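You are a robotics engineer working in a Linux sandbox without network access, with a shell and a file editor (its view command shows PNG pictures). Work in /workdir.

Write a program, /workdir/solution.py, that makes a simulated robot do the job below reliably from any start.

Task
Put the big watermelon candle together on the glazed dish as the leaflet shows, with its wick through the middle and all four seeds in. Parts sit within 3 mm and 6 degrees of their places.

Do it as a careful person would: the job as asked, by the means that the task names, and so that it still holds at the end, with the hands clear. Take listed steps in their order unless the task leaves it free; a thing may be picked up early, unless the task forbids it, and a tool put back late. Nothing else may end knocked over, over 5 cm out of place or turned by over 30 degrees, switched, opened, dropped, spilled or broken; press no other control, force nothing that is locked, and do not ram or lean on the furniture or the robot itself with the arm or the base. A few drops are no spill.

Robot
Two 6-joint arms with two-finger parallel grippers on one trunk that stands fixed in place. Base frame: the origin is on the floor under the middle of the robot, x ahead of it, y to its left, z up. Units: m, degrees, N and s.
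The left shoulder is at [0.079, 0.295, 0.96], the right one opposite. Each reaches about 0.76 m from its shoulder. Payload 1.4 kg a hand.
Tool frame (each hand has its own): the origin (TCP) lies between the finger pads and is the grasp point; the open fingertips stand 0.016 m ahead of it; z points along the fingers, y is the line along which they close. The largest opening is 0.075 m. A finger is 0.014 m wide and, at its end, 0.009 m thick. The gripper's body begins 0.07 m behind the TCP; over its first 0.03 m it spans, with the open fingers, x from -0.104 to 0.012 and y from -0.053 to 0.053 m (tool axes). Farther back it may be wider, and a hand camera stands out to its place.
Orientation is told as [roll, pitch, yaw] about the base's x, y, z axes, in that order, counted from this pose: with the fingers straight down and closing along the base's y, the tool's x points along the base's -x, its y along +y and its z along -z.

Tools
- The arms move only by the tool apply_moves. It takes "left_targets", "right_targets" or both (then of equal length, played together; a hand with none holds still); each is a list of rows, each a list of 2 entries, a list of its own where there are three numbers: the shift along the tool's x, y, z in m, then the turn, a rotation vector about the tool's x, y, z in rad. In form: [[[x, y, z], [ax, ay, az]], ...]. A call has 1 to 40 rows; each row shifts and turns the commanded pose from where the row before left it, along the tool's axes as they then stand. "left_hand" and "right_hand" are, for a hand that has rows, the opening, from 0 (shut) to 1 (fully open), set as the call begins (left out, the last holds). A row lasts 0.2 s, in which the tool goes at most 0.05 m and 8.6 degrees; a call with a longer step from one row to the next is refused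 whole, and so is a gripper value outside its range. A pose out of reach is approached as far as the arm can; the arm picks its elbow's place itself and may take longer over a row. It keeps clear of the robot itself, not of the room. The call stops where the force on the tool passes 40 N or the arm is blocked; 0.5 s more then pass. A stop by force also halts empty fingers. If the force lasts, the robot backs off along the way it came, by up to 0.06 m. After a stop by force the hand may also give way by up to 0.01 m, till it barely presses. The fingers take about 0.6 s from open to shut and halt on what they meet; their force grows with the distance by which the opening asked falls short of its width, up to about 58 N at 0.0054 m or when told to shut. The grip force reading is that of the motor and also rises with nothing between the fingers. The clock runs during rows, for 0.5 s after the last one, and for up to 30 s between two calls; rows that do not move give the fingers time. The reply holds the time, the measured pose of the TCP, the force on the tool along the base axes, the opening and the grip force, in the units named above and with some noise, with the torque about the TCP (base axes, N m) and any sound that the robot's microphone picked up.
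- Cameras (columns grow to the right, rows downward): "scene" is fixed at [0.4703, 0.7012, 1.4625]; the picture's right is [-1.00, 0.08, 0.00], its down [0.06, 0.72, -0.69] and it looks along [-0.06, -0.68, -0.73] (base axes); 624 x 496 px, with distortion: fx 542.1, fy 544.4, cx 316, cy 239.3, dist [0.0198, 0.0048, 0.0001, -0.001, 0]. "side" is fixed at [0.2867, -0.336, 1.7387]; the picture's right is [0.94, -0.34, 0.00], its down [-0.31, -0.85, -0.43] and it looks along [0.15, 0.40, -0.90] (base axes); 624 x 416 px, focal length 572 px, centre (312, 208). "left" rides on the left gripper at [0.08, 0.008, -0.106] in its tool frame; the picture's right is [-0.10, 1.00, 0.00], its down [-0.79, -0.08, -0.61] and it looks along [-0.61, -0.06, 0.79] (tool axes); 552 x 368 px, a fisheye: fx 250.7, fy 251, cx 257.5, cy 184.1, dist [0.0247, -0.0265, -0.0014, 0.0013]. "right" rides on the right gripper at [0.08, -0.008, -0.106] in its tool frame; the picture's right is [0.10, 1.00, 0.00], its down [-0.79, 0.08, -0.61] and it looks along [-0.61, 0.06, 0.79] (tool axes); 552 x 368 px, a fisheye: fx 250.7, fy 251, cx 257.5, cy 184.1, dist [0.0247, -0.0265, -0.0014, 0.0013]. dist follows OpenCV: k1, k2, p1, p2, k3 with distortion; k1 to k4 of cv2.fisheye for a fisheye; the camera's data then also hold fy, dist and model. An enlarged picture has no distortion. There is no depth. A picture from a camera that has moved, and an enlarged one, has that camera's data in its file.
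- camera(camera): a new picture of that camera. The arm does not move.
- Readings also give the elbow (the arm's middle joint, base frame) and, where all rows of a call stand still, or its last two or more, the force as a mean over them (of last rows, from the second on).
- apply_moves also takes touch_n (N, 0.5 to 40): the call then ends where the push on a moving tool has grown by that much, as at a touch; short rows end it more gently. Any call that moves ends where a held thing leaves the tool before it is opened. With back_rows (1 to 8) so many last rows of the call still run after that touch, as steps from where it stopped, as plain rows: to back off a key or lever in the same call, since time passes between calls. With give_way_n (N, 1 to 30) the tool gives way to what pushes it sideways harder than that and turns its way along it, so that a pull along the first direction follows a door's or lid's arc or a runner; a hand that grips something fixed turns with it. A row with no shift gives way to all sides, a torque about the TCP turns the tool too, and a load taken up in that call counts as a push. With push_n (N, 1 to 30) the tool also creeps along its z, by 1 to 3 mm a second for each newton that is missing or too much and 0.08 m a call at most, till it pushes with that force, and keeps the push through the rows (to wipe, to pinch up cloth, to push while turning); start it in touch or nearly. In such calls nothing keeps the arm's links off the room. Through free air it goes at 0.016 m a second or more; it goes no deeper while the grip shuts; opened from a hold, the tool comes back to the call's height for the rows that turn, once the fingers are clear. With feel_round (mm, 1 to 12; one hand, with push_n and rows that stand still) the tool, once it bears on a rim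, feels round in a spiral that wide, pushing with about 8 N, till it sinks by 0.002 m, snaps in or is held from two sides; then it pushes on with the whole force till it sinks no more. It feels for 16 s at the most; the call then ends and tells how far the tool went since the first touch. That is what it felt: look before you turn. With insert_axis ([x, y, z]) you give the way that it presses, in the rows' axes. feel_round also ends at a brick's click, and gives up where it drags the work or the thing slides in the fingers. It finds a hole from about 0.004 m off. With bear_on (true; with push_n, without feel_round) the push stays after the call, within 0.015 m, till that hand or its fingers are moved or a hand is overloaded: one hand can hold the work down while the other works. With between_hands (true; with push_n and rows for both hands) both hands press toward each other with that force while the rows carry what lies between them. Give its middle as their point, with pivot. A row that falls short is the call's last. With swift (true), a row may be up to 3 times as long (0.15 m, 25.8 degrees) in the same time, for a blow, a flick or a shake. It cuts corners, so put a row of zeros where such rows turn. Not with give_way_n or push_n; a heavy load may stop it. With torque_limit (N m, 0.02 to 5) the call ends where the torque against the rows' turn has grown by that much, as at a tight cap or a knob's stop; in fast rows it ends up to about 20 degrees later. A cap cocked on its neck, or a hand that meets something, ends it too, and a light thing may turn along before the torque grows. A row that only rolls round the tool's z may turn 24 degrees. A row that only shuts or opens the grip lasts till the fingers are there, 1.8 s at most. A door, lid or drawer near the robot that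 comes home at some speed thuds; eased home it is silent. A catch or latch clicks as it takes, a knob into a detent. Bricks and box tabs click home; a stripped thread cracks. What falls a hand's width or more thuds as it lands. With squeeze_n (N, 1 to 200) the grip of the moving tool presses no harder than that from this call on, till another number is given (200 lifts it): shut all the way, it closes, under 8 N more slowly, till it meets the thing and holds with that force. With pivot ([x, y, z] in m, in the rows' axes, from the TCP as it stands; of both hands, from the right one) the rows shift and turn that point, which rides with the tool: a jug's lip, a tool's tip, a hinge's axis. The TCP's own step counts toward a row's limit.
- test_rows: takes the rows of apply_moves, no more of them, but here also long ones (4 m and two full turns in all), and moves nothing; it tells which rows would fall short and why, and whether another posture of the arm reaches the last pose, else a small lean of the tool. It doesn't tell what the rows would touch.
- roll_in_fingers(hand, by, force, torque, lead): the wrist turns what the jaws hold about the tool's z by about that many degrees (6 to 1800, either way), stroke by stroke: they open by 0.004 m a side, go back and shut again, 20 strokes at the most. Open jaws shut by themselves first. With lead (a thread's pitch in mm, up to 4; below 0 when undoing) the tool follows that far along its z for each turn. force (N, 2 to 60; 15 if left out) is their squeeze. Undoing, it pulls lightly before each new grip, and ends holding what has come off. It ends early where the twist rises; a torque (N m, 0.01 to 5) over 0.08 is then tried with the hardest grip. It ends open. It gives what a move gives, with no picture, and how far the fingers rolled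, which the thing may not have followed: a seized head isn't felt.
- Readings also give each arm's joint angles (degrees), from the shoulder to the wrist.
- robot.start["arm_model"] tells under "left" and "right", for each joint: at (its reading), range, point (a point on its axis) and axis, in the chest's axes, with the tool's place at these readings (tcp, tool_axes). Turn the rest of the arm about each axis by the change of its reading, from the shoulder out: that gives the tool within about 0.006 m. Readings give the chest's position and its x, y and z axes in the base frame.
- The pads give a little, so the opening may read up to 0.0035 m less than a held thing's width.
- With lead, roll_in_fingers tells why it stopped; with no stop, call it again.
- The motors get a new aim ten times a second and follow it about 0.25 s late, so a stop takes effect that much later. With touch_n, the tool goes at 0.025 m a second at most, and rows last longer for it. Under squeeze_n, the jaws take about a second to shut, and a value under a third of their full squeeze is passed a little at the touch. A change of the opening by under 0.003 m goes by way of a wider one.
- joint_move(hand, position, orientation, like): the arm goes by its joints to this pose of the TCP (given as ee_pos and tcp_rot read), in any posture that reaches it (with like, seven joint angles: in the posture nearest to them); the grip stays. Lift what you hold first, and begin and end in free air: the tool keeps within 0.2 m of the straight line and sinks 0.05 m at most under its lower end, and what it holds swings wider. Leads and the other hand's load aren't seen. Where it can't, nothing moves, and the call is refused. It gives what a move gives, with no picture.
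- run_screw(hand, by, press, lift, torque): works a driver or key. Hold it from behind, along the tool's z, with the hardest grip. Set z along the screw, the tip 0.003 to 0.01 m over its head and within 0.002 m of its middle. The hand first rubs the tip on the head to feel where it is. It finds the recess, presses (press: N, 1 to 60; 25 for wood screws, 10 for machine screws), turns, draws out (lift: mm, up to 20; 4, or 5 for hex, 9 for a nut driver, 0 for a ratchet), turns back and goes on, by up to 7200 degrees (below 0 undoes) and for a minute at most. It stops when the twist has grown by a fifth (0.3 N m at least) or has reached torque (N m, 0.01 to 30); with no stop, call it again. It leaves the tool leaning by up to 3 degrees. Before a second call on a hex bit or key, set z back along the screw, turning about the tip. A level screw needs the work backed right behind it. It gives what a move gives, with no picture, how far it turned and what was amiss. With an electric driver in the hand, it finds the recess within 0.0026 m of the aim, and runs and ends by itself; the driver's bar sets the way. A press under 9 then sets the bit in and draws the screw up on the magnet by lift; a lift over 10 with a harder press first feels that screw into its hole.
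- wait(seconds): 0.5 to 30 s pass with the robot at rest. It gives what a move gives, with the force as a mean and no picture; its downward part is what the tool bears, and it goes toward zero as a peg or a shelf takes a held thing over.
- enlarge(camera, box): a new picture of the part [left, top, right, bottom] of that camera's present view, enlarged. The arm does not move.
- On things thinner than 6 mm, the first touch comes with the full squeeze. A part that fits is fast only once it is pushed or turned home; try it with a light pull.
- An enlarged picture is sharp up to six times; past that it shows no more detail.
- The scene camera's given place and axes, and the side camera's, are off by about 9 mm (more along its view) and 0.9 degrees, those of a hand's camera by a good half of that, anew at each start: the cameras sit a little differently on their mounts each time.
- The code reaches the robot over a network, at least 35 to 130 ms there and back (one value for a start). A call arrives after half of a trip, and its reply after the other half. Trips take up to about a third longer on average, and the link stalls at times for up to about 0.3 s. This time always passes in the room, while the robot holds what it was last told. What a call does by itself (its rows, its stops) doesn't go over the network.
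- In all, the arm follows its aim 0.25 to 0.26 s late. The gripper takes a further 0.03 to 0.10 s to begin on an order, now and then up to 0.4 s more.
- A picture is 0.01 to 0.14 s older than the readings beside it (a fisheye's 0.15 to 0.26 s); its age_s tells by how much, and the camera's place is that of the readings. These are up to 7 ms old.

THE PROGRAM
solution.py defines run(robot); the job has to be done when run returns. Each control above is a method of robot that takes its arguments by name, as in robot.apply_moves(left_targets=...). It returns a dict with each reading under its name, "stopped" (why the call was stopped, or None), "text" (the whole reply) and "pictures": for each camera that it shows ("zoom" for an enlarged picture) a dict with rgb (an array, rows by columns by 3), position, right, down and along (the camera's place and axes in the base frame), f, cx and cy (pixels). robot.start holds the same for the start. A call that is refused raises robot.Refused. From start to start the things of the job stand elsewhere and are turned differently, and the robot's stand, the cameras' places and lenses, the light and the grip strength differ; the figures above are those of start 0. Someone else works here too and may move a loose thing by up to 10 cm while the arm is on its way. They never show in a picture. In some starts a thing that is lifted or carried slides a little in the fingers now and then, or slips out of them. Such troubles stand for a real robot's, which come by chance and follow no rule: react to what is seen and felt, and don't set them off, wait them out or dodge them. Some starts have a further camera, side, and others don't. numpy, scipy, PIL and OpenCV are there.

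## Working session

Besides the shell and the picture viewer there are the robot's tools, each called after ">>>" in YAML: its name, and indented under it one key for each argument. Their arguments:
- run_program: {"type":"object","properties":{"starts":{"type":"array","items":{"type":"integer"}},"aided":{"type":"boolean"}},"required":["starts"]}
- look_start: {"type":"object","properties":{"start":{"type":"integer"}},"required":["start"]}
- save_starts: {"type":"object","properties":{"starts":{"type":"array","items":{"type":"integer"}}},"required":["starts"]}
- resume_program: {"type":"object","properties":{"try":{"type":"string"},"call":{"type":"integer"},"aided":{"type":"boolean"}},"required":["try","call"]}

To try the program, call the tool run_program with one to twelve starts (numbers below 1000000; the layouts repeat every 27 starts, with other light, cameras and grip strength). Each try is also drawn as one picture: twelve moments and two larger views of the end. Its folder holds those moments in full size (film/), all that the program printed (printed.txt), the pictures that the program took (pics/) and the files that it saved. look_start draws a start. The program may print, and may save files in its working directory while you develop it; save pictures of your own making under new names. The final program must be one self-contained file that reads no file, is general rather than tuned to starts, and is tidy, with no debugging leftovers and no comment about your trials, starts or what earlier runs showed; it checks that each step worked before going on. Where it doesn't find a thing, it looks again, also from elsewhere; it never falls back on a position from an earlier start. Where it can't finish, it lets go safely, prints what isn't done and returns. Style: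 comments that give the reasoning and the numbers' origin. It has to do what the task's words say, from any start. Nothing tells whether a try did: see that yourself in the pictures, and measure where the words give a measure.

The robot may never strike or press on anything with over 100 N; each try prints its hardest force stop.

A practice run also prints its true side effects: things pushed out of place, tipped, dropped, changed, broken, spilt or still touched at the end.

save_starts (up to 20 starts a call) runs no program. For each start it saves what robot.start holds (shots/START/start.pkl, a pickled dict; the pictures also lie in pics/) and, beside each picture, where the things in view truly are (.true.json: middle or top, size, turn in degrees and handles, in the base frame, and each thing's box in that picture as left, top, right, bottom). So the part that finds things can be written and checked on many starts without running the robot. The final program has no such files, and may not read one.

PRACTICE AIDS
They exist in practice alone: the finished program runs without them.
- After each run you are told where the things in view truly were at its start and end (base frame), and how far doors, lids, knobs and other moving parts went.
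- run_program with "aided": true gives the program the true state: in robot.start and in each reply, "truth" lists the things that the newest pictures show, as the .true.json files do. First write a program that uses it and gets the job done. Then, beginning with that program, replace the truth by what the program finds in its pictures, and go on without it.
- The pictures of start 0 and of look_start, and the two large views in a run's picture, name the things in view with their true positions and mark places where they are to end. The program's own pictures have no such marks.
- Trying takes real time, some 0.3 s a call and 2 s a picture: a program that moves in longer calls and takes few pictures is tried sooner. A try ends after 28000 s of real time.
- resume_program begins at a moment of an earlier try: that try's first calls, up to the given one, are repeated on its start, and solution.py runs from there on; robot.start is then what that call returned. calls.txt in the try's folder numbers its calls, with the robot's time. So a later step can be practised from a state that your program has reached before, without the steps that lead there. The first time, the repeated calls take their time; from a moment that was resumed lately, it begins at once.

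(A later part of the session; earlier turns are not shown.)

```bash
cd /workdir; cat src/g_spot.py src/h_eyes.py
```

```text
# ---------------------------------------------------------------------------------------------
# Spotting things in wide pictures
# ---------------------------------------------------------------------------------------------

# How a thing shows on a level at some height (mm): its material fills a disc or ring (radii in
# mm), and not the rings beside that. 'usual' is the contrast that it has in good pictures.
Mark = collections.namedtuple("Mark", "material height ring beside usual")
MARKS = {
    DISH: [Mark("teal", 15, (0, 75), [(90, 117)], 0.8)],
    RIND: [Mark("green", 22, (0, 36), [(52, 68)], 0.7)],
    HEART: [Mark("red", 27, (0, 24), [(36, 48)], 0.7)],
    PITH: [Mark("pale", 48, (31, 36), [(20, 28), (39, 47)], 0.2),  # its rim
           Mark("pale", 30, (0, 26), [(44, 60)], 0.3)],            # fallen
    WICK: [Mark("steel", 1, (4, 8), [(0, 2), (11, 15)], 0.12)],    # its disc round the dark collar
    SEED: [Mark("dark", 9, (0, 4.5), [(11, 16)], 0.6)],
}
FALLEN_DISC = [Mark(material, 8, (0, 3.5), [(9, 14)], 0.3) for material in ("dark", "pale")]
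FAINT = 0.25  # of the usual contrast: below this a mark is not worth a closer look


def level_grid(xs, ys, height, cell):
    x, y = np.meshgrid(np.arange(*xs, cell), np.arange(*ys, cell), indexing="ij")
    return np.stack([x, y, np.full_like(x, height)], -1)


def ring_mean(values, weights, inner, outer):
    """The weighted mean over a ring round each cell (radii in cells), and the share weighed."""
    steps = np.arange(-int(outer), int(outer) + 1)
    radius = np.hypot(steps[:, None], steps)
    kernel = ((radius >= inner) & (radius <= outer)).astype(np.float32)
    total, share = (cv2.filter2D(image.astype(np.float32), -1, kernel / kernel.sum(),
                                 borderType=cv2.BORDER_CONSTANT)
                    for image in (values * weights, weights))
    return total / np.maximum(share, 1e-3), share


def votes(pictures, mark, grid):
    """How well the pictures agree that the mark is at each place; 1 is as well as usual."""
    cell = (grid[1, 0, 0] - grid[0, 0, 0]) / MM
    total, weight = 0.0, 0.15  # a place that is hardly seen gets few votes
    for picture in pictures:
        pixels = picture.pixels(grid)
        match, seen = tone(sample(picture.colours, pixels), mark.material), picture.sees(pixels)
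        (within, share), *beside = (ring_mean(match, seen, *np.divide(radii, cell))
                                    for radii in [mark.ring] + mark.beside)
        contrast = (within - np.max([mean for mean, _ in beside], 0)) / mark.usual
        # Near and steep views count most.
        ray = grid - picture.eye
        share = ramp(share, 0.3, 0.8) * (ray[..., 2] / length(ray)) ** 2 * 0.3 / length(ray)
        total, weight = total + share * np.clip(contrast, -0.2, 1.3), weight + share
    return total / weight


def spot_dish(picture):
    """Roughly where a picture shows the dish, anywhere in front of the robot."""
    mark = MARKS[DISH][0]
    grid = level_grid((0.12, 0.72), (-0.40, 0.45), BOARD_TOP + mark.height * MM, 4 * MM)
    score = votes([picture], mark, grid)
    return grid.reshape(-1, 3)[score.argmax()] if score.max() > 0.4 else None


def spot(room, pictures, mark, count):
    """The best (score, place on the ground) for a mark, apart from what is known to be there."""
    cell = float(np.clip(mark.ring[1] / 12, 1.2, 3.0)) * MM
    grid = room.board + level_grid((TABLE_NEAR - 0.01, LEAFLET_FOOT + 0.04),
                                   (TABLE_RIGHT, TABLE_LEFT), 0, cell)
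    grid[..., 2] = room.level_at(grid) + mark.height * MM
    score, found = votes(pictures, mark, grid), []
    places, score = grid[score > FAINT], score[score > FAINT]
    # Nothing lies inside the furniture; this also leaves out the drawings on the leaflet.
    score[room.clearance(places, room.posts(lost=False)) < min(0.3 * mark.height, 3) * MM] = 0
    if mark.material == "dark":  # the rack's holes are dark even with no seed in them
        score[room.off_rack(places) < 0] -= 0.35
    while len(found) < count and score.max(initial=0) > FAINT:
        best = places[score.argmax()]
        found.append((score.max(), best - mark.height * MM * UP))
        score[length(places - best) < mark.beside[-1][0] * 1.2 * MM] = 0
    return found


def fallen_wicks(room, place):
    """The poses in which a wick comes to rest that tips over with its disc at the place."""
    heading, tilt = np.meshgrid(np.arange(0, 360, 3) * DEG, np.arange(15, 110, 1.5) * DEG, indexing="ij")
    axes = np.stack([np.sin(tilt) * np.cos(heading), np.sin(tilt) * np.sin(heading), np.cos(tilt)], -1)
    feet = place + WICK.DISC * np.sin(tilt)[..., None] * UP
    points = feet[:, :, None] + np.linspace(0.018, WICK.height, 6)[:, None] * axes[:, :, None]
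    room_left = room.clearance(points.reshape(-1, 3), room.posts(lost=False)).reshape(points.shape[:-1])
    touch = (room_left.min(-1) < WICK.STICK + 0.5 * MM).argmax(1)
    return np.array([shift(*feet[i, j]) @ spin("z", heading[i, j]) @ spin("y", tilt[i, j])
                     for i, j in enumerate(touch)])


def stick_votes(pictures, poses):
    """Lit from above, a fallen wick is a thin line that is brighter than both its sides."""
    points = poses[:, None, :3, 3] + np.linspace(0.010, 0.064, 19)[:, None] * poses[:, None, :3, 2]
    total, weight = 0.0, 15.0
    for picture in pictures:
        level, pixels = np.log(picture.colours[..., 1] + 0.1), picture.pixels(points)
        across = unit(pixels[:, -1] - pixels[:, 0])[:, None, ::-1] * [1, -1]
        across *= 2.5 + 2 * MM * picture.scale_at(points[0, 0])
        # The brightest pixel nearby is taken, as the poses are only rough.
        line = sample(cv2.dilate(level, np.ones((3, 3))), pixels) - np.maximum(
            sample(level, pixels + across), sample(level, pixels - across))
        seen = picture.sees(pixels)
        total, weight = total + (np.clip(line / 0.15, -1, 1) * seen).sum(1), weight + seen.sum(1)
    return total / weight


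def candidates(room, pictures, shape):
    """Rough poses at which the pictures may show a loose part of this shape, the best first."""
    solids = [part.solid for part in room.parts if part is not room.dish and not part.lost]
    pictures = [picture.without(solids) for picture in pictures]
    found = [(score, shift(*place)) for mark in MARKS[shape]
             for score, place in spot(room, pictures, mark, 6 if shape is SEED else 2)]
    if shape is WICK and all(score < 0.65 for score, _ in found):
        lines = [picture.without(room.bright_lines()) for picture in pictures]
        for score, place in (each for mark in FALLEN_DISC for each in spot(room, pictures, mark, 6)):
            poses = fallen_wicks(room, place)
            scores = stick_votes(lines, poses) * min(1.0, score + 0.3)
            found.append((0.8 * scores.max(), poses[scores.argmax()]))
    return [pose for score, pose in sorted(found, key=lambda pair: -pair[0]) if score > FAINT]


# ---------------------------------------------------------------------------------------------
# Measuring with the hands' cameras
# ---------------------------------------------------------------------------------------------

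def covariance_along(frame, spread):
    turn = np.kron(np.eye(2), frame[:3, :3])
    return turn @ np.diag(np.square(spread)) @ turn.T


class Eyes:
    def __init__(self, room):
        self.room = room

    # Calibration

    def find_mount(self, arm):
        """The open fingers show how the camera sits on the hand."""
        tips = np.vstack([FINGER_LINE * [1, side, 1] + [0, side * MAX_OPENING / 2, 0]
                          for side in (1, -1)])[[1, 4, 7, 9, 12, 15]]
        picture = arm.zoom(carry(arm.tool, tips), 8 * MM, masked=False)
        picture.pose = arm.calibration.mount
        fit = Fit([picture], finger_edges, np.eye(4), spread_of(4, 4, 0.4), 12 * MM)
        if fit.support > 0.6:
            arm.calibration.mount = inverse(fit.pose) @ arm.calibration.mount
        return fit.support > 0.6

    def find_grey(self, arm, picture):
        """Takes the board's colour as the measure for this camera's colours."""
        pixels = picture.pixels(level_grid((-0.12, 0.12), (-0.3, 0.3), 0, 0.01) + self.room.board)
        grey = np.median(sample(picture.colours, pixels[picture.sees(pixels)]), 0)
        arm.grey, picture.colours = arm.grey * grey, picture.colours / grey.astype(np.float32)

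    def take_bearings(self, arm, picture, links):
        """Finds the camera from the landmarks in a wide picture, and calibrates the arm by it."""
        room, calibration = self.room, arm.calibration
        picture.pose = calibration.tool(links) @ calibration.mount
        doubt = calibration.doubt(links)
        # The landmarks are moved in place of the camera, in a frame that has it at its origin.
        frame = shift(*picture.eye)

        def edges(eye):
            return [edge.moved(inverse(frame) @ pose)
                    for pose, edges_of in ((room.dish.pose, DISH.edges), (shift(*room.board), board_edges))
                    for edge in edges_of(carry(inverse(pose) @ frame, eye))]

        guesses = [frame]
        if not calibration.sights:
            # Readings may be off by 6 degrees. Start from the likeliest pose that brings the dish
            # to where it is seen, and from others along the three ways that then stay most open.
            dish = spot_dish(picture)
            if dish is None:
                return False
            known, seen = room.dish.middle - picture.eye, unit(dish - picture.eye)
            across = np.linalg.svd(seen[None])[2][1:]
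            slopes = np.hstack([across, np.cross(known, across)])
            gain = doubt @ slopes.T @ np.linalg.inv(slopes @ doubt @ slopes.T + np.eye(2) * 1e-5)
            likeliest = -gain @ across @ known
            variances, ways = np.linalg.eigh((doubt - gain @ slopes @ doubt)[3:, 3:])
            guesses = [nudged(frame, likeliest)] + [
                nudged(frame, likeliest + side * np.append(np.cross(known, turn), turn))
                for turn in (ways * np.sqrt(variances)).T for side in (1.4, -1.4)]
        # Three standard deviations of the camera's turn, at the usual 0.3 m, and some more.
        reach = min(0.03, 0.9 * math.sqrt(np.trace(doubt[3:, 3:])) + 3 * MM)
        view = picture.without([part.solid for part in room.parts if part is not room.dish])
        fit = max((Fit([view], edges, guess, doubt, reach) for guess in guesses), key=support_of)
        if fit.seen < 40 or fit.support < (0.6 if calibration.sights else 0.7):
            return False
        picture.pose = frame @ inverse(fit.pose) @ picture.pose
        calibration.add(links, picture.pose, fit.information)
        return True

    def follow_dish(self, picture):
        """If a wide picture shows that the dish has been pushed, puts it there on the map."""
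        dish = self.room.dish
        fit = self.fit(dish, picture, self.at_rest(dish, 3), 5 * MM)
        place = spot_dish(picture) if fit.seen >= 30 and fit.support < 0.5 else None
        if place is not None:
            fit = self.fit(dish, picture, self.at_rest(dish, 8), 15 * MM, shift(*place[:2], BOARD_TOP))
        # Up to 3.5 mm may be the camera's own error.
        if fit.seen >= 30 and fit.support > 0.75 and length(gap(dish.pose, fit.pose)[:2]) > 3.5 * MM:
            self.room.move(dish, shift(*fit.pose[:2, 3], BOARD_TOP))

    def find_leaflet(self, pictures):
        """Where its foot runs decides how near to it a part can be taken."""
        room = self.room
        nearest = sorted(pictures, key=lambda picture: length(picture.eye - room.leaflet[:3, 3]))
        fit = Fit([self.unhidden(picture, room.dish) for picture in nearest[:8]], leaflet_edges,
                  room.leaflet, np.array([12 * MM] + [1e-5] * 4 + [2 * DEG]), 22 * MM)
        # If it is not made out, it is taken to be as near as it may be.
        room.leaflet = fit.pose if fit.support > 0.5 else shift(x=-0.02) @ room.leaflet

    # Parts

    def unhidden(self, picture, part):
        """The picture without the things that may stand in front of this part."""
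        dish = self.room.dish
        solids = self.room.board_before(part.middle, picture.eye) if part.pose[2, 3] < BOARD_TOP else []
        for other in self.room.parts:
            if other is part or other.lost or part.is_in(other):
                continue
            if (other is dish or part.shape is WICK) and other.is_under(part):
                continue
            solid = other.solid
            if other.base is not None:  # only what stands out of its base
                solid[:, 2] = np.maximum(solid[:, 2], other.base.top)
            nearer = length(other.middle - picture.eye) < length(part.middle - picture.eye)
            if (part is dish or solid[:, 2].min() > part.middle[2]
                    or nearer and other.top > part.pose[2, 3] + 8 * MM):
                solids.append(solid)
        return picture.without(solids)

    def share_in_view(self, part, camera):
        """About how much of a part's height a camera sees over the board's edge."""
        solid, eye = part.solid, camera[:3, 3]
        crossing = solid + (eye - solid) * np.maximum(0, BOARD_TOP - solid[:, 2:]) / (eye[2] - solid[:, 2:])
        return 1 - np.mean((solid[:, 2] < BOARD_TOP - 1 * MM) & (self.room.level_at(crossing) == BOARD_TOP))

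    def fit(self, part, picture, spread, reach, guess=None):
        """Fits a part to a picture, starting from where it is believed to be."""
        shape, guess = part.shape, part.pose if guess is None else guess
        cover = -math.inf  # the height up to which it is sunk in something
        bowls = []
        if shape is WICK:
            cover = max([other.top for other in self.room.round_about(part, HEART)], default=cover)
            bowls = self.room.round_about(part, PITH)
        elif part.base is not None:
            cover = part.base.top
        elif shape is SEED and is_upright(guess) and self.room.off_rack(guess[:3, 3]) < 0:
            cover = BOARD_TOP + RACK_SOLID[:, 2].max()

        def in_sight(points):
            free = points[:, 2] > cover + 1.5 * MM
            for bowl in bowls:  # what is down in it is seen only through its mouth
                depth = np.maximum(0, bowl.top - points[:, 2:])
                crossing = points + (picture.eye - points) * depth / (picture.eye[2] - points[:, 2:])
                free &= (depth[:, 0] == 0) | (length(crossing[:, :2] - bowl.pose[:2, 3]) < PITH.hollow - 1.5 * MM)
            return free

        def edges(eye):
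            found = shape.edges(eye) + (shape.pocket_edges() if part.pockets_known else [])
            found = [edge.only(in_sight(carry(guess, edge.points))) for edge in found]
            return [edge for edge in found if len(edge.points)]

        return Fit([self.unhidden(picture, part)], edges, guess, spread, reach)

    def fit_again(self, part, picture, spread, reach):
        """The same with further tries from nearby, in case it catches on a shadow's edge."""
        fit = self.fit(part, picture, spread, reach)
        for x, y in ((0, 0), (1, 0), (0, 1), (-1, 0), (0, -1)):
            if fit.support < 0.72:
                guess = shift(x * reach / 3, y * reach / 3) @ part.pose
                fit = max(fit, self.fit(part, picture, spread, reach / 2, guess), key=support_of)
        return fit

    @staticmethod
    def at_rest(part, across, turn=6.0):
        """How far a part that stands or lies may be from where it is believed to be."""
        upright = is_upright(part.pose)
        if upright and part.shape.is_round and not part.pockets_known:
            turn = 0.01  # nothing shows it
        return np.append(spread_of(across, 0.6, 0.5 if upright else 1.2)[:5], turn * DEG)

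    def _guesses(self, part, eye):
        """The ways in which a spotted part may stand or lie; the usual ones come first."""
        shape, place = part.shape, part.middle
        if shape is WICK and not is_upright(part.pose):
            return [[part.pose @ shift(z=along * MM) for along in (0, -5, 5)]]
        # Near the board's edge it may be on the other level, along the same line of sight.
        level = place[2] = self.room.level_at(place)
        other = place + (eye - part.middle) * (TABLE_TOP + BOARD_TOP - 2 * level) / (eye - part.middle)[2]
        places = [place] + [other] * int(self.room.can_stand_at(other, 6 * MM))
        turns = [spin("z", heading) for heading in HEADINGS[::2]]
        attitudes = [turns[:1 if shape.is_round else None]] + [
            [turn @ attitude for turn in turns] for attitude in shape.fallen]
        return [[standing_at(place, turn, shape) for place in places for turn in each]
                for each in attitudes]

    def _best_guess(self, part, picture):
        for hole in self.room.board + RACK_HOLES:
            if part.shape is SEED and length((hole - part.middle)[:2]) < 0.011:
                # A wider search would catch on the dark hole's outline.
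                part.pose = shift(*hole) @ spin("z", math.pi)
                return self.fit_again(part, picture, self.at_rest(part, 1.5, 3), 2.5 * MM)
        fits = []
        for rank, guesses in enumerate(self._guesses(part, picture.eye)):
            for part.pose in guesses:
                fit = self.fit(part, picture, self.at_rest(part, 8, 15),
                               min(0.025, 3 * MM + 0.4 * part.shape.radius))
                part.pose = fit.pose
                grounded = self.room.can_stand_at(np.append(part.middle[:2], part.solid[:, 2].min()), 3 * MM)
                fit.support = (fit.seen >= 30) * fit.support - 0.04 * min(rank, 2) - 0.1 * (not grounded)
                fits.append(fit)
            if max(map(support_of, fits)) > 0.85:
                break
        return max(fits, key=support_of)

    def recognise(self, part, picture):
        """Tells whether a spotted part is there, and measures how it stands or lies."""
        shape, spotted = part.shape, part.pose
        part.pockets_known = False
        best = self._best_guess(part, picture)
        if 0.3 < best.support < 0.93:  # from a truer place, a guess that was lost may do better
            part.pose = best.pose
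            best = max(best, self._best_guess(part, picture), key=support_of)
        part.pose = best.pose
        found = best.support > 0.68 and not any(
            other is not part and other.checked and not other.lost and other.shape is shape
            and length(other.middle - part.middle) < 6 * MM for other in self.room.parts)
        if found and shape is SEED:  # the rack's holes have its outline, but are twice as light
            inside = picture.silhouette(part.solid) > self.unhidden(picture, part).hidden
            found = np.percentile(picture.colours[inside, 1], 70) < 0.7
        if found and shape is SEED and not is_upright(part.pose) and part.pose[0, 2] > 0:
            # Its ends are alike, and a hand best stands it up by the one toward the robot.
            part.pose = part.pose @ shift(z=shape.height) @ spin("x", math.pi)
        if found and shape is HEART and is_upright(part.pose):
            self.find_pockets(part, picture)
        part.pose, part.checked = part.pose if found else spotted, found
        return found

    def find_pockets(self, heart, picture):
        """Turns the heart's pose so that its four pockets lie where the picture is darkest."""
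        picture = self.unhidden(picture, heart)
        points = np.stack([circle(radius * MM, HEART.height) for radius in (17, 19, 21, 23)])
        pixels = picture.pixels(carry(heart.pose, points))
        red, seen = sample(picture.colours, pixels)[..., 0], picture.sees(pixels)
        if seen.mean() > 0.5:
            waves = np.exp(4j * np.arctan2(points[..., 1], points[..., 0]))[seen]
            heart.pose = heart.pose @ spin("z", np.angle(np.sum((red[seen].mean() - red[seen]) * waves)) / 4)
            heart.pockets_known = True

    @staticmethod
    def seed_shift(seed, picture):
        """How far a seed held by its flats is seen from where it is believed to be, or None.

        The fingers hide its sides, so only its ends are looked for, along its middle line. That
        gives the shift across the line of sight.
        """
        ray, across = unit(seed.middle - picture.eye), seed.pose[:3, 1]
        way = unit(np.cross(across, ray))
        way *= -np.sign(way @ picture.pose[:3, 1])  # from its cap toward its foot
        line = carry(seed.pose, SEED.solid * [1, 0, 1]) - picture.eye
        line = line / (line @ ray)[:, None] * length(seed.middle - picture.eye)
        cap, foot = line[(line @ way).argmin()], line[(line @ way).argmax()]
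        size = round(length(foot - cap) / (0.1 * MM))  # the line is sampled each 0.1 mm
        points = picture.eye + cap + np.outer(np.arange(-80, size + 95) / size, foot - cap)
        # The darkest of some parallel lines finds its thin tip.
        pixels = picture.pixels(points + np.outer(np.linspace(-0.8, 0.8, 5) * MM, across)[:, None])
        colours = sample(picture.colours, pixels) + 0.1
        light = np.log(colours.max(-1).min(0))
        black = (tone(colours - 0.1, "dark") * (1 - ramp(colours.max(-1) / colours.min(-1), 1.5, 2.2))).max(0)

        def mean(values, first, count):
            sums = np.cumsum(values)
            return (sums[first + count] - sums[first]) / count

        # It is glossy: seen from its tip, its foot mirrors the ground, so only the cap's end tells.
        # Seen from behind, the cap may mirror the lamp, but the rest is black, unlike the pocket.
        caps = np.arange(10, 155)
        score = mean(light, caps - 8, 8) - mean(light, caps, 8)
        if ray @ seed.pose[:3, 0] > 0:
            score = (np.minimum(score, 0.5) + mean(black, caps + size - 25, 25)
                     - mean(black, caps + size, 15) + 2 * (mean(black, caps, size) - 0.8))
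        shifts = (caps - 79.5) * 0.1 * MM
        best = (score - 0.2 * ramp(np.abs(shifts), 1.2 * MM, 2 * MM)).argmax()  # mostly it stays
        return shifts[best] * way if score[best] > 0.3 else None

    def seated_fit(self, part, picture):
        """Where a picture shows the part resting flat on its base, or None if it does not."""
        base, dish, seat = part.base, self.room.dish, inverse(part.base.pose) @ part.pose
        # The dish tells the camera's pose, so that all in the candle is measured against it.
        fit = self.fit(dish, picture, self.at_rest(dish, 2), 3 * MM)
        if fit.support > 0.55:
            picture.pose = dish.pose @ inverse(fit.pose) @ picture.pose
        flat = np.array([1, 1, 0.3, 0.3, 0.3, 1])
        if base is not dish:
            fit = self.fit(base, picture, self.at_rest(base, 2) * flat, 3 * MM)
            if fit.support > 0.55:
                self.room.move(base, fit.pose)
        part.pose = base.pose @ seat
        fit = self.fit(part, picture, self.at_rest(part, 2, 4) * flat, 4 * MM)
        # The wick's place shows only by its disc, unless it stands in the heart's hole.
        enough = 75 if part.shape is WICK and not self.room.round_about(part, HEART) else 8
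        return fit if fit.support > 0.65 and fit.seen >= enough else None

    def is_gone(self, part, picture):
        """Whether a wide picture has a good view of a standing part's place, and shows it empty."""
        mark, place = MARKS[part.shape][0], part.pose[:3, 3]
        picture = self.unhidden(picture, part)
        half, ray = mark.beside[-1][1] * MM + 0.004, part.middle - picture.eye
        grid = level_grid((-half, half), (-half, half), mark.height * MM, half / 20) + place
        if (not is_upright(part.pose) or length(ray) > 0.33 or ray[2] > -0.7 * length(ray)
                or picture.sees(picture.pixels(grid)).mean() < 0.75):
            return False
        return votes([picture], mark, grid)[16:25, 16:25].max() < 0.1
```

```bash
cd /workdir; cat src/i_hands.py
```

```text
# ---------------------------------------------------------------------------------------------
# Taking and putting
# ---------------------------------------------------------------------------------------------

PADS = shift(z=12.5 * MM)  # where the pads bear on a part
SQUEEZE = {RIND: 25, PITH: 25, WICK: 10, HEART: 25, SEED: 30}
# How far off its aim a part may land, in mm. The heart's funnel will centre the wick.
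LANDING = {RIND: 0.9, PITH: 0.9, WICK: 2.0, HEART: 0.9}


class Hands:
    def __init__(self, room, arms, eyes):
        self.room, self.arms, self.eyes = room, arms, eyes

    def go(self, arm, goal):
        """Takes an arm to a pose in free air; the other arm first gets out of its way."""
        for other in self.arms:
            if other is not arm:
                self.park(other)
        self._travel(arm, goal)

    def park(self, arm):
        if not is_parked(arm):
            self._travel(arm, PARKING[arm.hand])

    def _travel(self, arm, goal):
        for q in Planner(self.room, self.arms, arm.held).route(arm, goal, arm.opening):
            arm.glide(q)

    def look(self, arm):
        """A wide picture. It renews the calibration here, and shows if anything has been moved."""
        picture = arm.look()
        self.eyes.follow_dish(picture)
        self.eyes.take_bearings(arm, picture, arm.links)
        for part in self.room.parts[1:]:
            if part.base is None and not part.lost and self.eyes.is_gone(part, picture):
                part.lost = True
        return picture

    def views(self, point, distance, count, *tried):
        """Brings a hand's camera to look at the point from one side after another."""
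        for arm, tool in Planner(self.room, self.arms).viewpoints(point, distance, count, tried):
            if arm.opening < MAX_OPENING - 5 * MM:
                arm.open_to(MAX_OPENING)
            self.go(arm, tool)
            yield arm

    # Taking

    def _refit(self, part, picture, spread, reach):
        """Measures again a part that is at rest."""
        fit = self.eyes.fit_again(part, picture, spread, reach)
        if fit.support < 0.55:
            part.checked = False
            raise Trouble(f"the {part.shape.name} is not where it was seen")
        return fit

    def _close_in(self, part, hold):
        """Brings the open fingers round a part, aiming by pictures from over it and from there."""
        arm, eyes = hold.arm, self.eyes
        grounded = self.room.over_ground(part.pose @ hold.grip) < 2 * MM

        def aim():
            tool = part.pose @ hold.grip
            return raised(tool, grounded * (1 * MM - self.room.over_ground(tool)))

        rise = part.top + HOVER - lowest_tip(aim())
        self.go(arm, raised(aim(), rise))
        self.look(arm)
        for other in self.room.parts:
            if other.lost:
                raise Trouble(f"the {other.shape.name} is no longer where it was")
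        # From so low a hand, the board may hide too much of the part to measure it better.
        in_view = eyes.share_in_view(part, arm.camera) > 0.45
        if in_view:
            fit = self._refit(part, arm.zoom(part.solid, 8 * MM), eyes.at_rest(part, 4), 5 * MM)
            part.pose = fit.pose
        if Planner(self.room, self.arms, part).clearance(arm, aim(), hold.opening) < -1.5 * MM:
            raise Trouble(f"the fingers have no room round the {part.shape.name} as it is now seen")
        arm.settle(raised(aim(), rise), TIPS, within(3, 8, 3))
        arm.settle(aim(), TIPS, within(2.2, 1.5, 2.5))
        if in_view:
            doubt = fit.covariance + np.diag(spread_of(0.6, 0.3, 0.2) ** 2)  # as the hand has moved
            part.pose = self._refit(part, arm.zoom(part.solid, 6 * MM), doubt, 2.5 * MM).pose
            arm.settle(aim(), TIPS, within(2.7, 1.8, 3))
        if grounded:
            arm.sink_till_borne(0.8 * DEG, 2)

    def take(self, part, hold):
        arm = hold.arm
        arm.take_aim()
        arm.open_to(hold.opening)
        self._close_in(part, hold)
        arm.open_to(0, SQUEEZE[part.shape])
        # The pads give by up to 3.5 mm.
        if not max(0.4 * MM, hold.width - 4.5 * MM) < arm.opening < hold.width + 3 * MM:
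            part.checked = False
            raise Trouble(f"the fingers shut to {arm.opening / MM:.1f} mm on the {part.shape.name}")
        # The pads centre and square the part; along them it stays as it was seen.
        off = gap(PADS, inverse(arm.tool) @ part.pose @ hold.grip @ PADS) * [1, 0, 1, 0, 1, 0]
        arm.held, arm.in_hand = part, nudged(PADS, off) @ inverse(hold.grip @ PADS)
        arm.empty_below = max(0.3 * MM, 0.4 * arm.opening)
        # Straight up till it is out of whatever it stood in.
        around = [other.top for other in self.room.round_about(part, DISH, RIND, PITH, WICK, HEART)]
        part.base = None
        arm.rise(max(0.02, max(around, default=0) + 0.01 - part.solid[:, 2].min()))
        if hold.exact:
            self._check_held(arm, arm.zoom(carry(arm.tool @ arm.in_hand, part.shape.solid), 8 * MM), True)

    def _check_held(self, arm, picture, just_taken=False):
        """Measures how the part lies in the fingers, in which it may slide and swing."""
        part = arm.held
        part.pose = arm.tool @ arm.in_hand
        if part.shape is SEED:
            part.pose = shift(*self._seed_slide(part, picture, just_taken)) @ part.pose
        else:
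            part.pose = self._fit_held(arm, picture)
        arm.in_hand = inverse(arm.tool) @ part.pose

    def _seed_slide(self, seed, picture, just_taken):
        """A seed is taken up to a millimetre off the aim, and from then on can only slide down."""
        seen = self.eyes.seed_shift(seed, picture)
        if seen is None:
            return np.zeros(3)
        if length(seen) > (1.5 if just_taken else 0.8) * MM and seen[2] < 0:
            return -UP * length(seen) / max(0.4, -unit(seen)[2])
        if length(seen) > 2.5 * MM:
            raise Trouble("the seed sits askew in the fingers")
        return seen * just_taken

    def _fit_held(self, arm, picture):
        part = arm.held
        # It slides along the pads and swings about them, a rim also across them. The wick's
        # little disc tells its distance too poorly to show a slide.
        pads = arm.tool @ PADS
        slide = 0.1 * MM if part.shape is WICK else 1.5 * MM
        spread = covariance_along(pads, [slide, 0.5 * MM, slide, 2.5 * DEG, 3 * DEG, 1.5 * DEG])
        lever = np.eye(6)
        lever[:3, 3:] = np.cross(np.eye(3), part.pose[:3, 3] - pads[:3, 3]).T
        spread = lever @ spread @ lever.T
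        fit = self.eyes.fit(part, picture, spread, 4 * MM)
        if fit.support < 0.7:  # it may have slid much farther than it usually does
            wide = self.eyes.fit(part, picture, 16 * spread, 10 * MM)
            fit = wide if wide.support > max(0.65, fit.support + 0.05) else fit
        if fit.support < 0.4:
            raise Trouble(f"the {part.shape.name} is not in the fingers as it was")
        return fit.pose

    # Putting

    def _line_up(self, arm, end, height, base, seat):
        """Holds the part over its seat on the base, and gives where one picture shows that to be."""
        part, foot = arm.held, arm.in_hand[:3, 3]
        arm.settle(raised(end, height) @ inverse(arm.in_hand), foot, within(2.5, 3, 2.5))
        part.pose = arm.tool @ arm.in_hand
        picture = arm.zoom(np.vstack([part.solid, base.solid]), 3 * MM)
        self._check_held(arm, picture)
        end = self._refit(base, picture, self.eyes.at_rest(base, 3), 4 * MM).pose @ seat
        if part.shape is not SEED:
            arm.settle(raised(end, height) @ inverse(arm.in_hand), foot, within(1.2, 3, 2))
        return end

    @staticmethod
    def _swing_in(arm, end):
        """Sets a seed well into its pocket, to drop the rest; gives how far over the end it is.

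        The pocket has less play than the joints scatter. So the seed is first brought, by as
        many steps as it takes, onto the arc along which the shoulder alone will swing it in.
        """
        def height():
            return gap(end, arm.tool @ arm.in_hand)[2]

        # The arc is slanted. It crosses the pocket's axis where the chamfers end, 1.7 mm down,
        # and is begun 4 mm over the heart.
        q = arm.joints(raised(end, 4.8 * MM) @ inverse(arm.in_hand))
        way = jacobian(lambda q: arm.calibration.tool(q) @ arm.in_hand, q)[:3, 1]
        arm.settle(arm.calibration.tool(q + 5.7 * MM / way[2] * SHOULDER), arm.in_hand[:3, 3],
                   within(0.55, 2.2, 2.5, way), tries=16)
        for _ in range(2):
            if height() > 3.3 * MM:
                arm.sink(max(arm.RUN_UP, (2.0 * MM - height()) / way[2]))
        return height()

    @staticmethod
    def _lower(arm, end, allowed):
        """Lowers the part till it bears; gives how far over the end it then is.

        The forces read are too rough to feel so light a touch. But the joints are soft: when the
        part bears, the hand stays behind its command. The last two millimetres are left to the
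        shoulder alone, as other joints would go on after the touch and drag the part.
        """
        def miss(turn=0.0):
            return gap(end, arm.calibration.tool(arm.links + turn * SHOULDER) @ arm.in_hand)[:3]

        def reaches(goal):
            arm.step(goal, arm.in_hand[:3, 3], within(0.5, 1.5, 1.5), free=False)
            return gap(goal, arm.tool)[2] < 6 * MM

        goal = end @ inverse(arm.in_hand)
        for height in np.array([40, 12]) * MM:
            if miss()[2] > height + 8 * MM and not reaches(raised(goal, height)):
                return miss()[2]
        for tries_left in (3, 2, 1, 0):
            if not reaches(arm.calibration.tool(arm.joints(goal) - 0.3 * DEG * SHOULDER)):
                return miss()[2]
            way = miss(DEG) - miss()
            landing = miss() - way * miss()[2] / way[2]
            if not tries_left or length(landing) < allowed * (1.6 - 0.2 * tries_left):
                break
            reaches(raised(goal, 10 * MM))  # the joints scatter, so another go may land better
        arm.sink_till_borne(1.1 * DEG, 4)
        return miss()[2]

    def put(self, arm, end, rise, base):
        """Puts the part into the candle, coming down by the rise."""
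        part, seat = arm.held, inverse(base.pose) @ end
        self.go(arm, raised(end, rise) @ inverse(arm.in_hand))
        for _ in range(3):
            end = self._line_up(arm, end, rise, base, seat)
            # Whatever a part can catch on is 5 mm or more over its seat; the wick may have slid.
            short = (self._swing_in(arm, end) if part.shape is SEED
                     else self._lower(arm, end, LANDING[part.shape] * MM))
            print("  short", round(short / MM, 1), gap(end, arm.tool @ arm.in_hand) / spread_of(1, 1, 1))
            if short < (12 if part.shape is WICK else 3.7) * MM:
                part.base = base
                self.let_go(arm, base.pose @ seat)
                return
            arm.rise(rise - short)
        raise Trouble(f"the {part.shape.name} stops {short / MM:.0f} mm short of its place")

    def centre(self, heart):
        """Shuts the fingers round the dish's axis, which slides the heart there, and lets go.

        The pith and the rind are drawn along as far as they are off by more than their play.
        """
        off = gap(self.room.dish.pose, heart.pose)[:3] * [1, 1, 0]
        centred = shift(*-off) @ heart.pose
        holds = Planner(self.room, self.arms, heart).holds(HEART, centred, True, unit(off))
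        if not holds:
            raise Trouble("the fingers have no room round the heart")
        arm, tool = holds[0].arm, centred @ holds[0].grip
        top = max(part.top for part in self.room.parts if part.base)
        rise = top + HOVER - lowest_tip(tool)
        arm.take_aim()
        arm.open_to(holds[0].opening)
        self.go(arm, raised(tool, rise))
        picture = arm.zoom(np.vstack([heart.solid, self.room.dish.solid]), 3 * MM)
        if not self.eyes.seated_fit(heart, picture):
            raise Trouble("the heart is not where it was seen")
        tool = arm.camera @ inverse(picture.pose) @ tool  # the dish has shown where the hand truly is
        arm.settle(raised(tool, rise), TIPS, within(3, 8, 3))
        arm.settle(tool, TIPS, within(0.7, 1.5, 2))
        arm.open_to(0, SQUEEZE[HEART] / 2)
        self.room.move(heart, centred)
        self.withdraw(arm, top)

    def put_down(self, arm, end):
        part = arm.held
        self.go(arm, raised(end, HOVER) @ inverse(arm.in_hand))
        arm.settle(raised(end, HOVER) @ inverse(arm.in_hand), arm.in_hand[:3, 3], within(4, 4, 2.5))
        self._lower(arm, end, 5 * MM)
        self.let_go(arm, end)

    def let_go(self, arm, pose):
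        part, arm.held = arm.held, None
        part.pose, part.checked = pose, False
        self.withdraw(arm, part.top)

    def withdraw(self, arm, top):
        """Opens the fingers a little, and rises till they are over the height."""
        arm.open_to(arm.opening + 2 * LET_GO + 1 * MM)
        for _ in range(3):
            if lowest_tip(arm.tool) < top + HOVER / 2:
                arm.rise(top + HOVER - lowest_tip(arm.tool))
```

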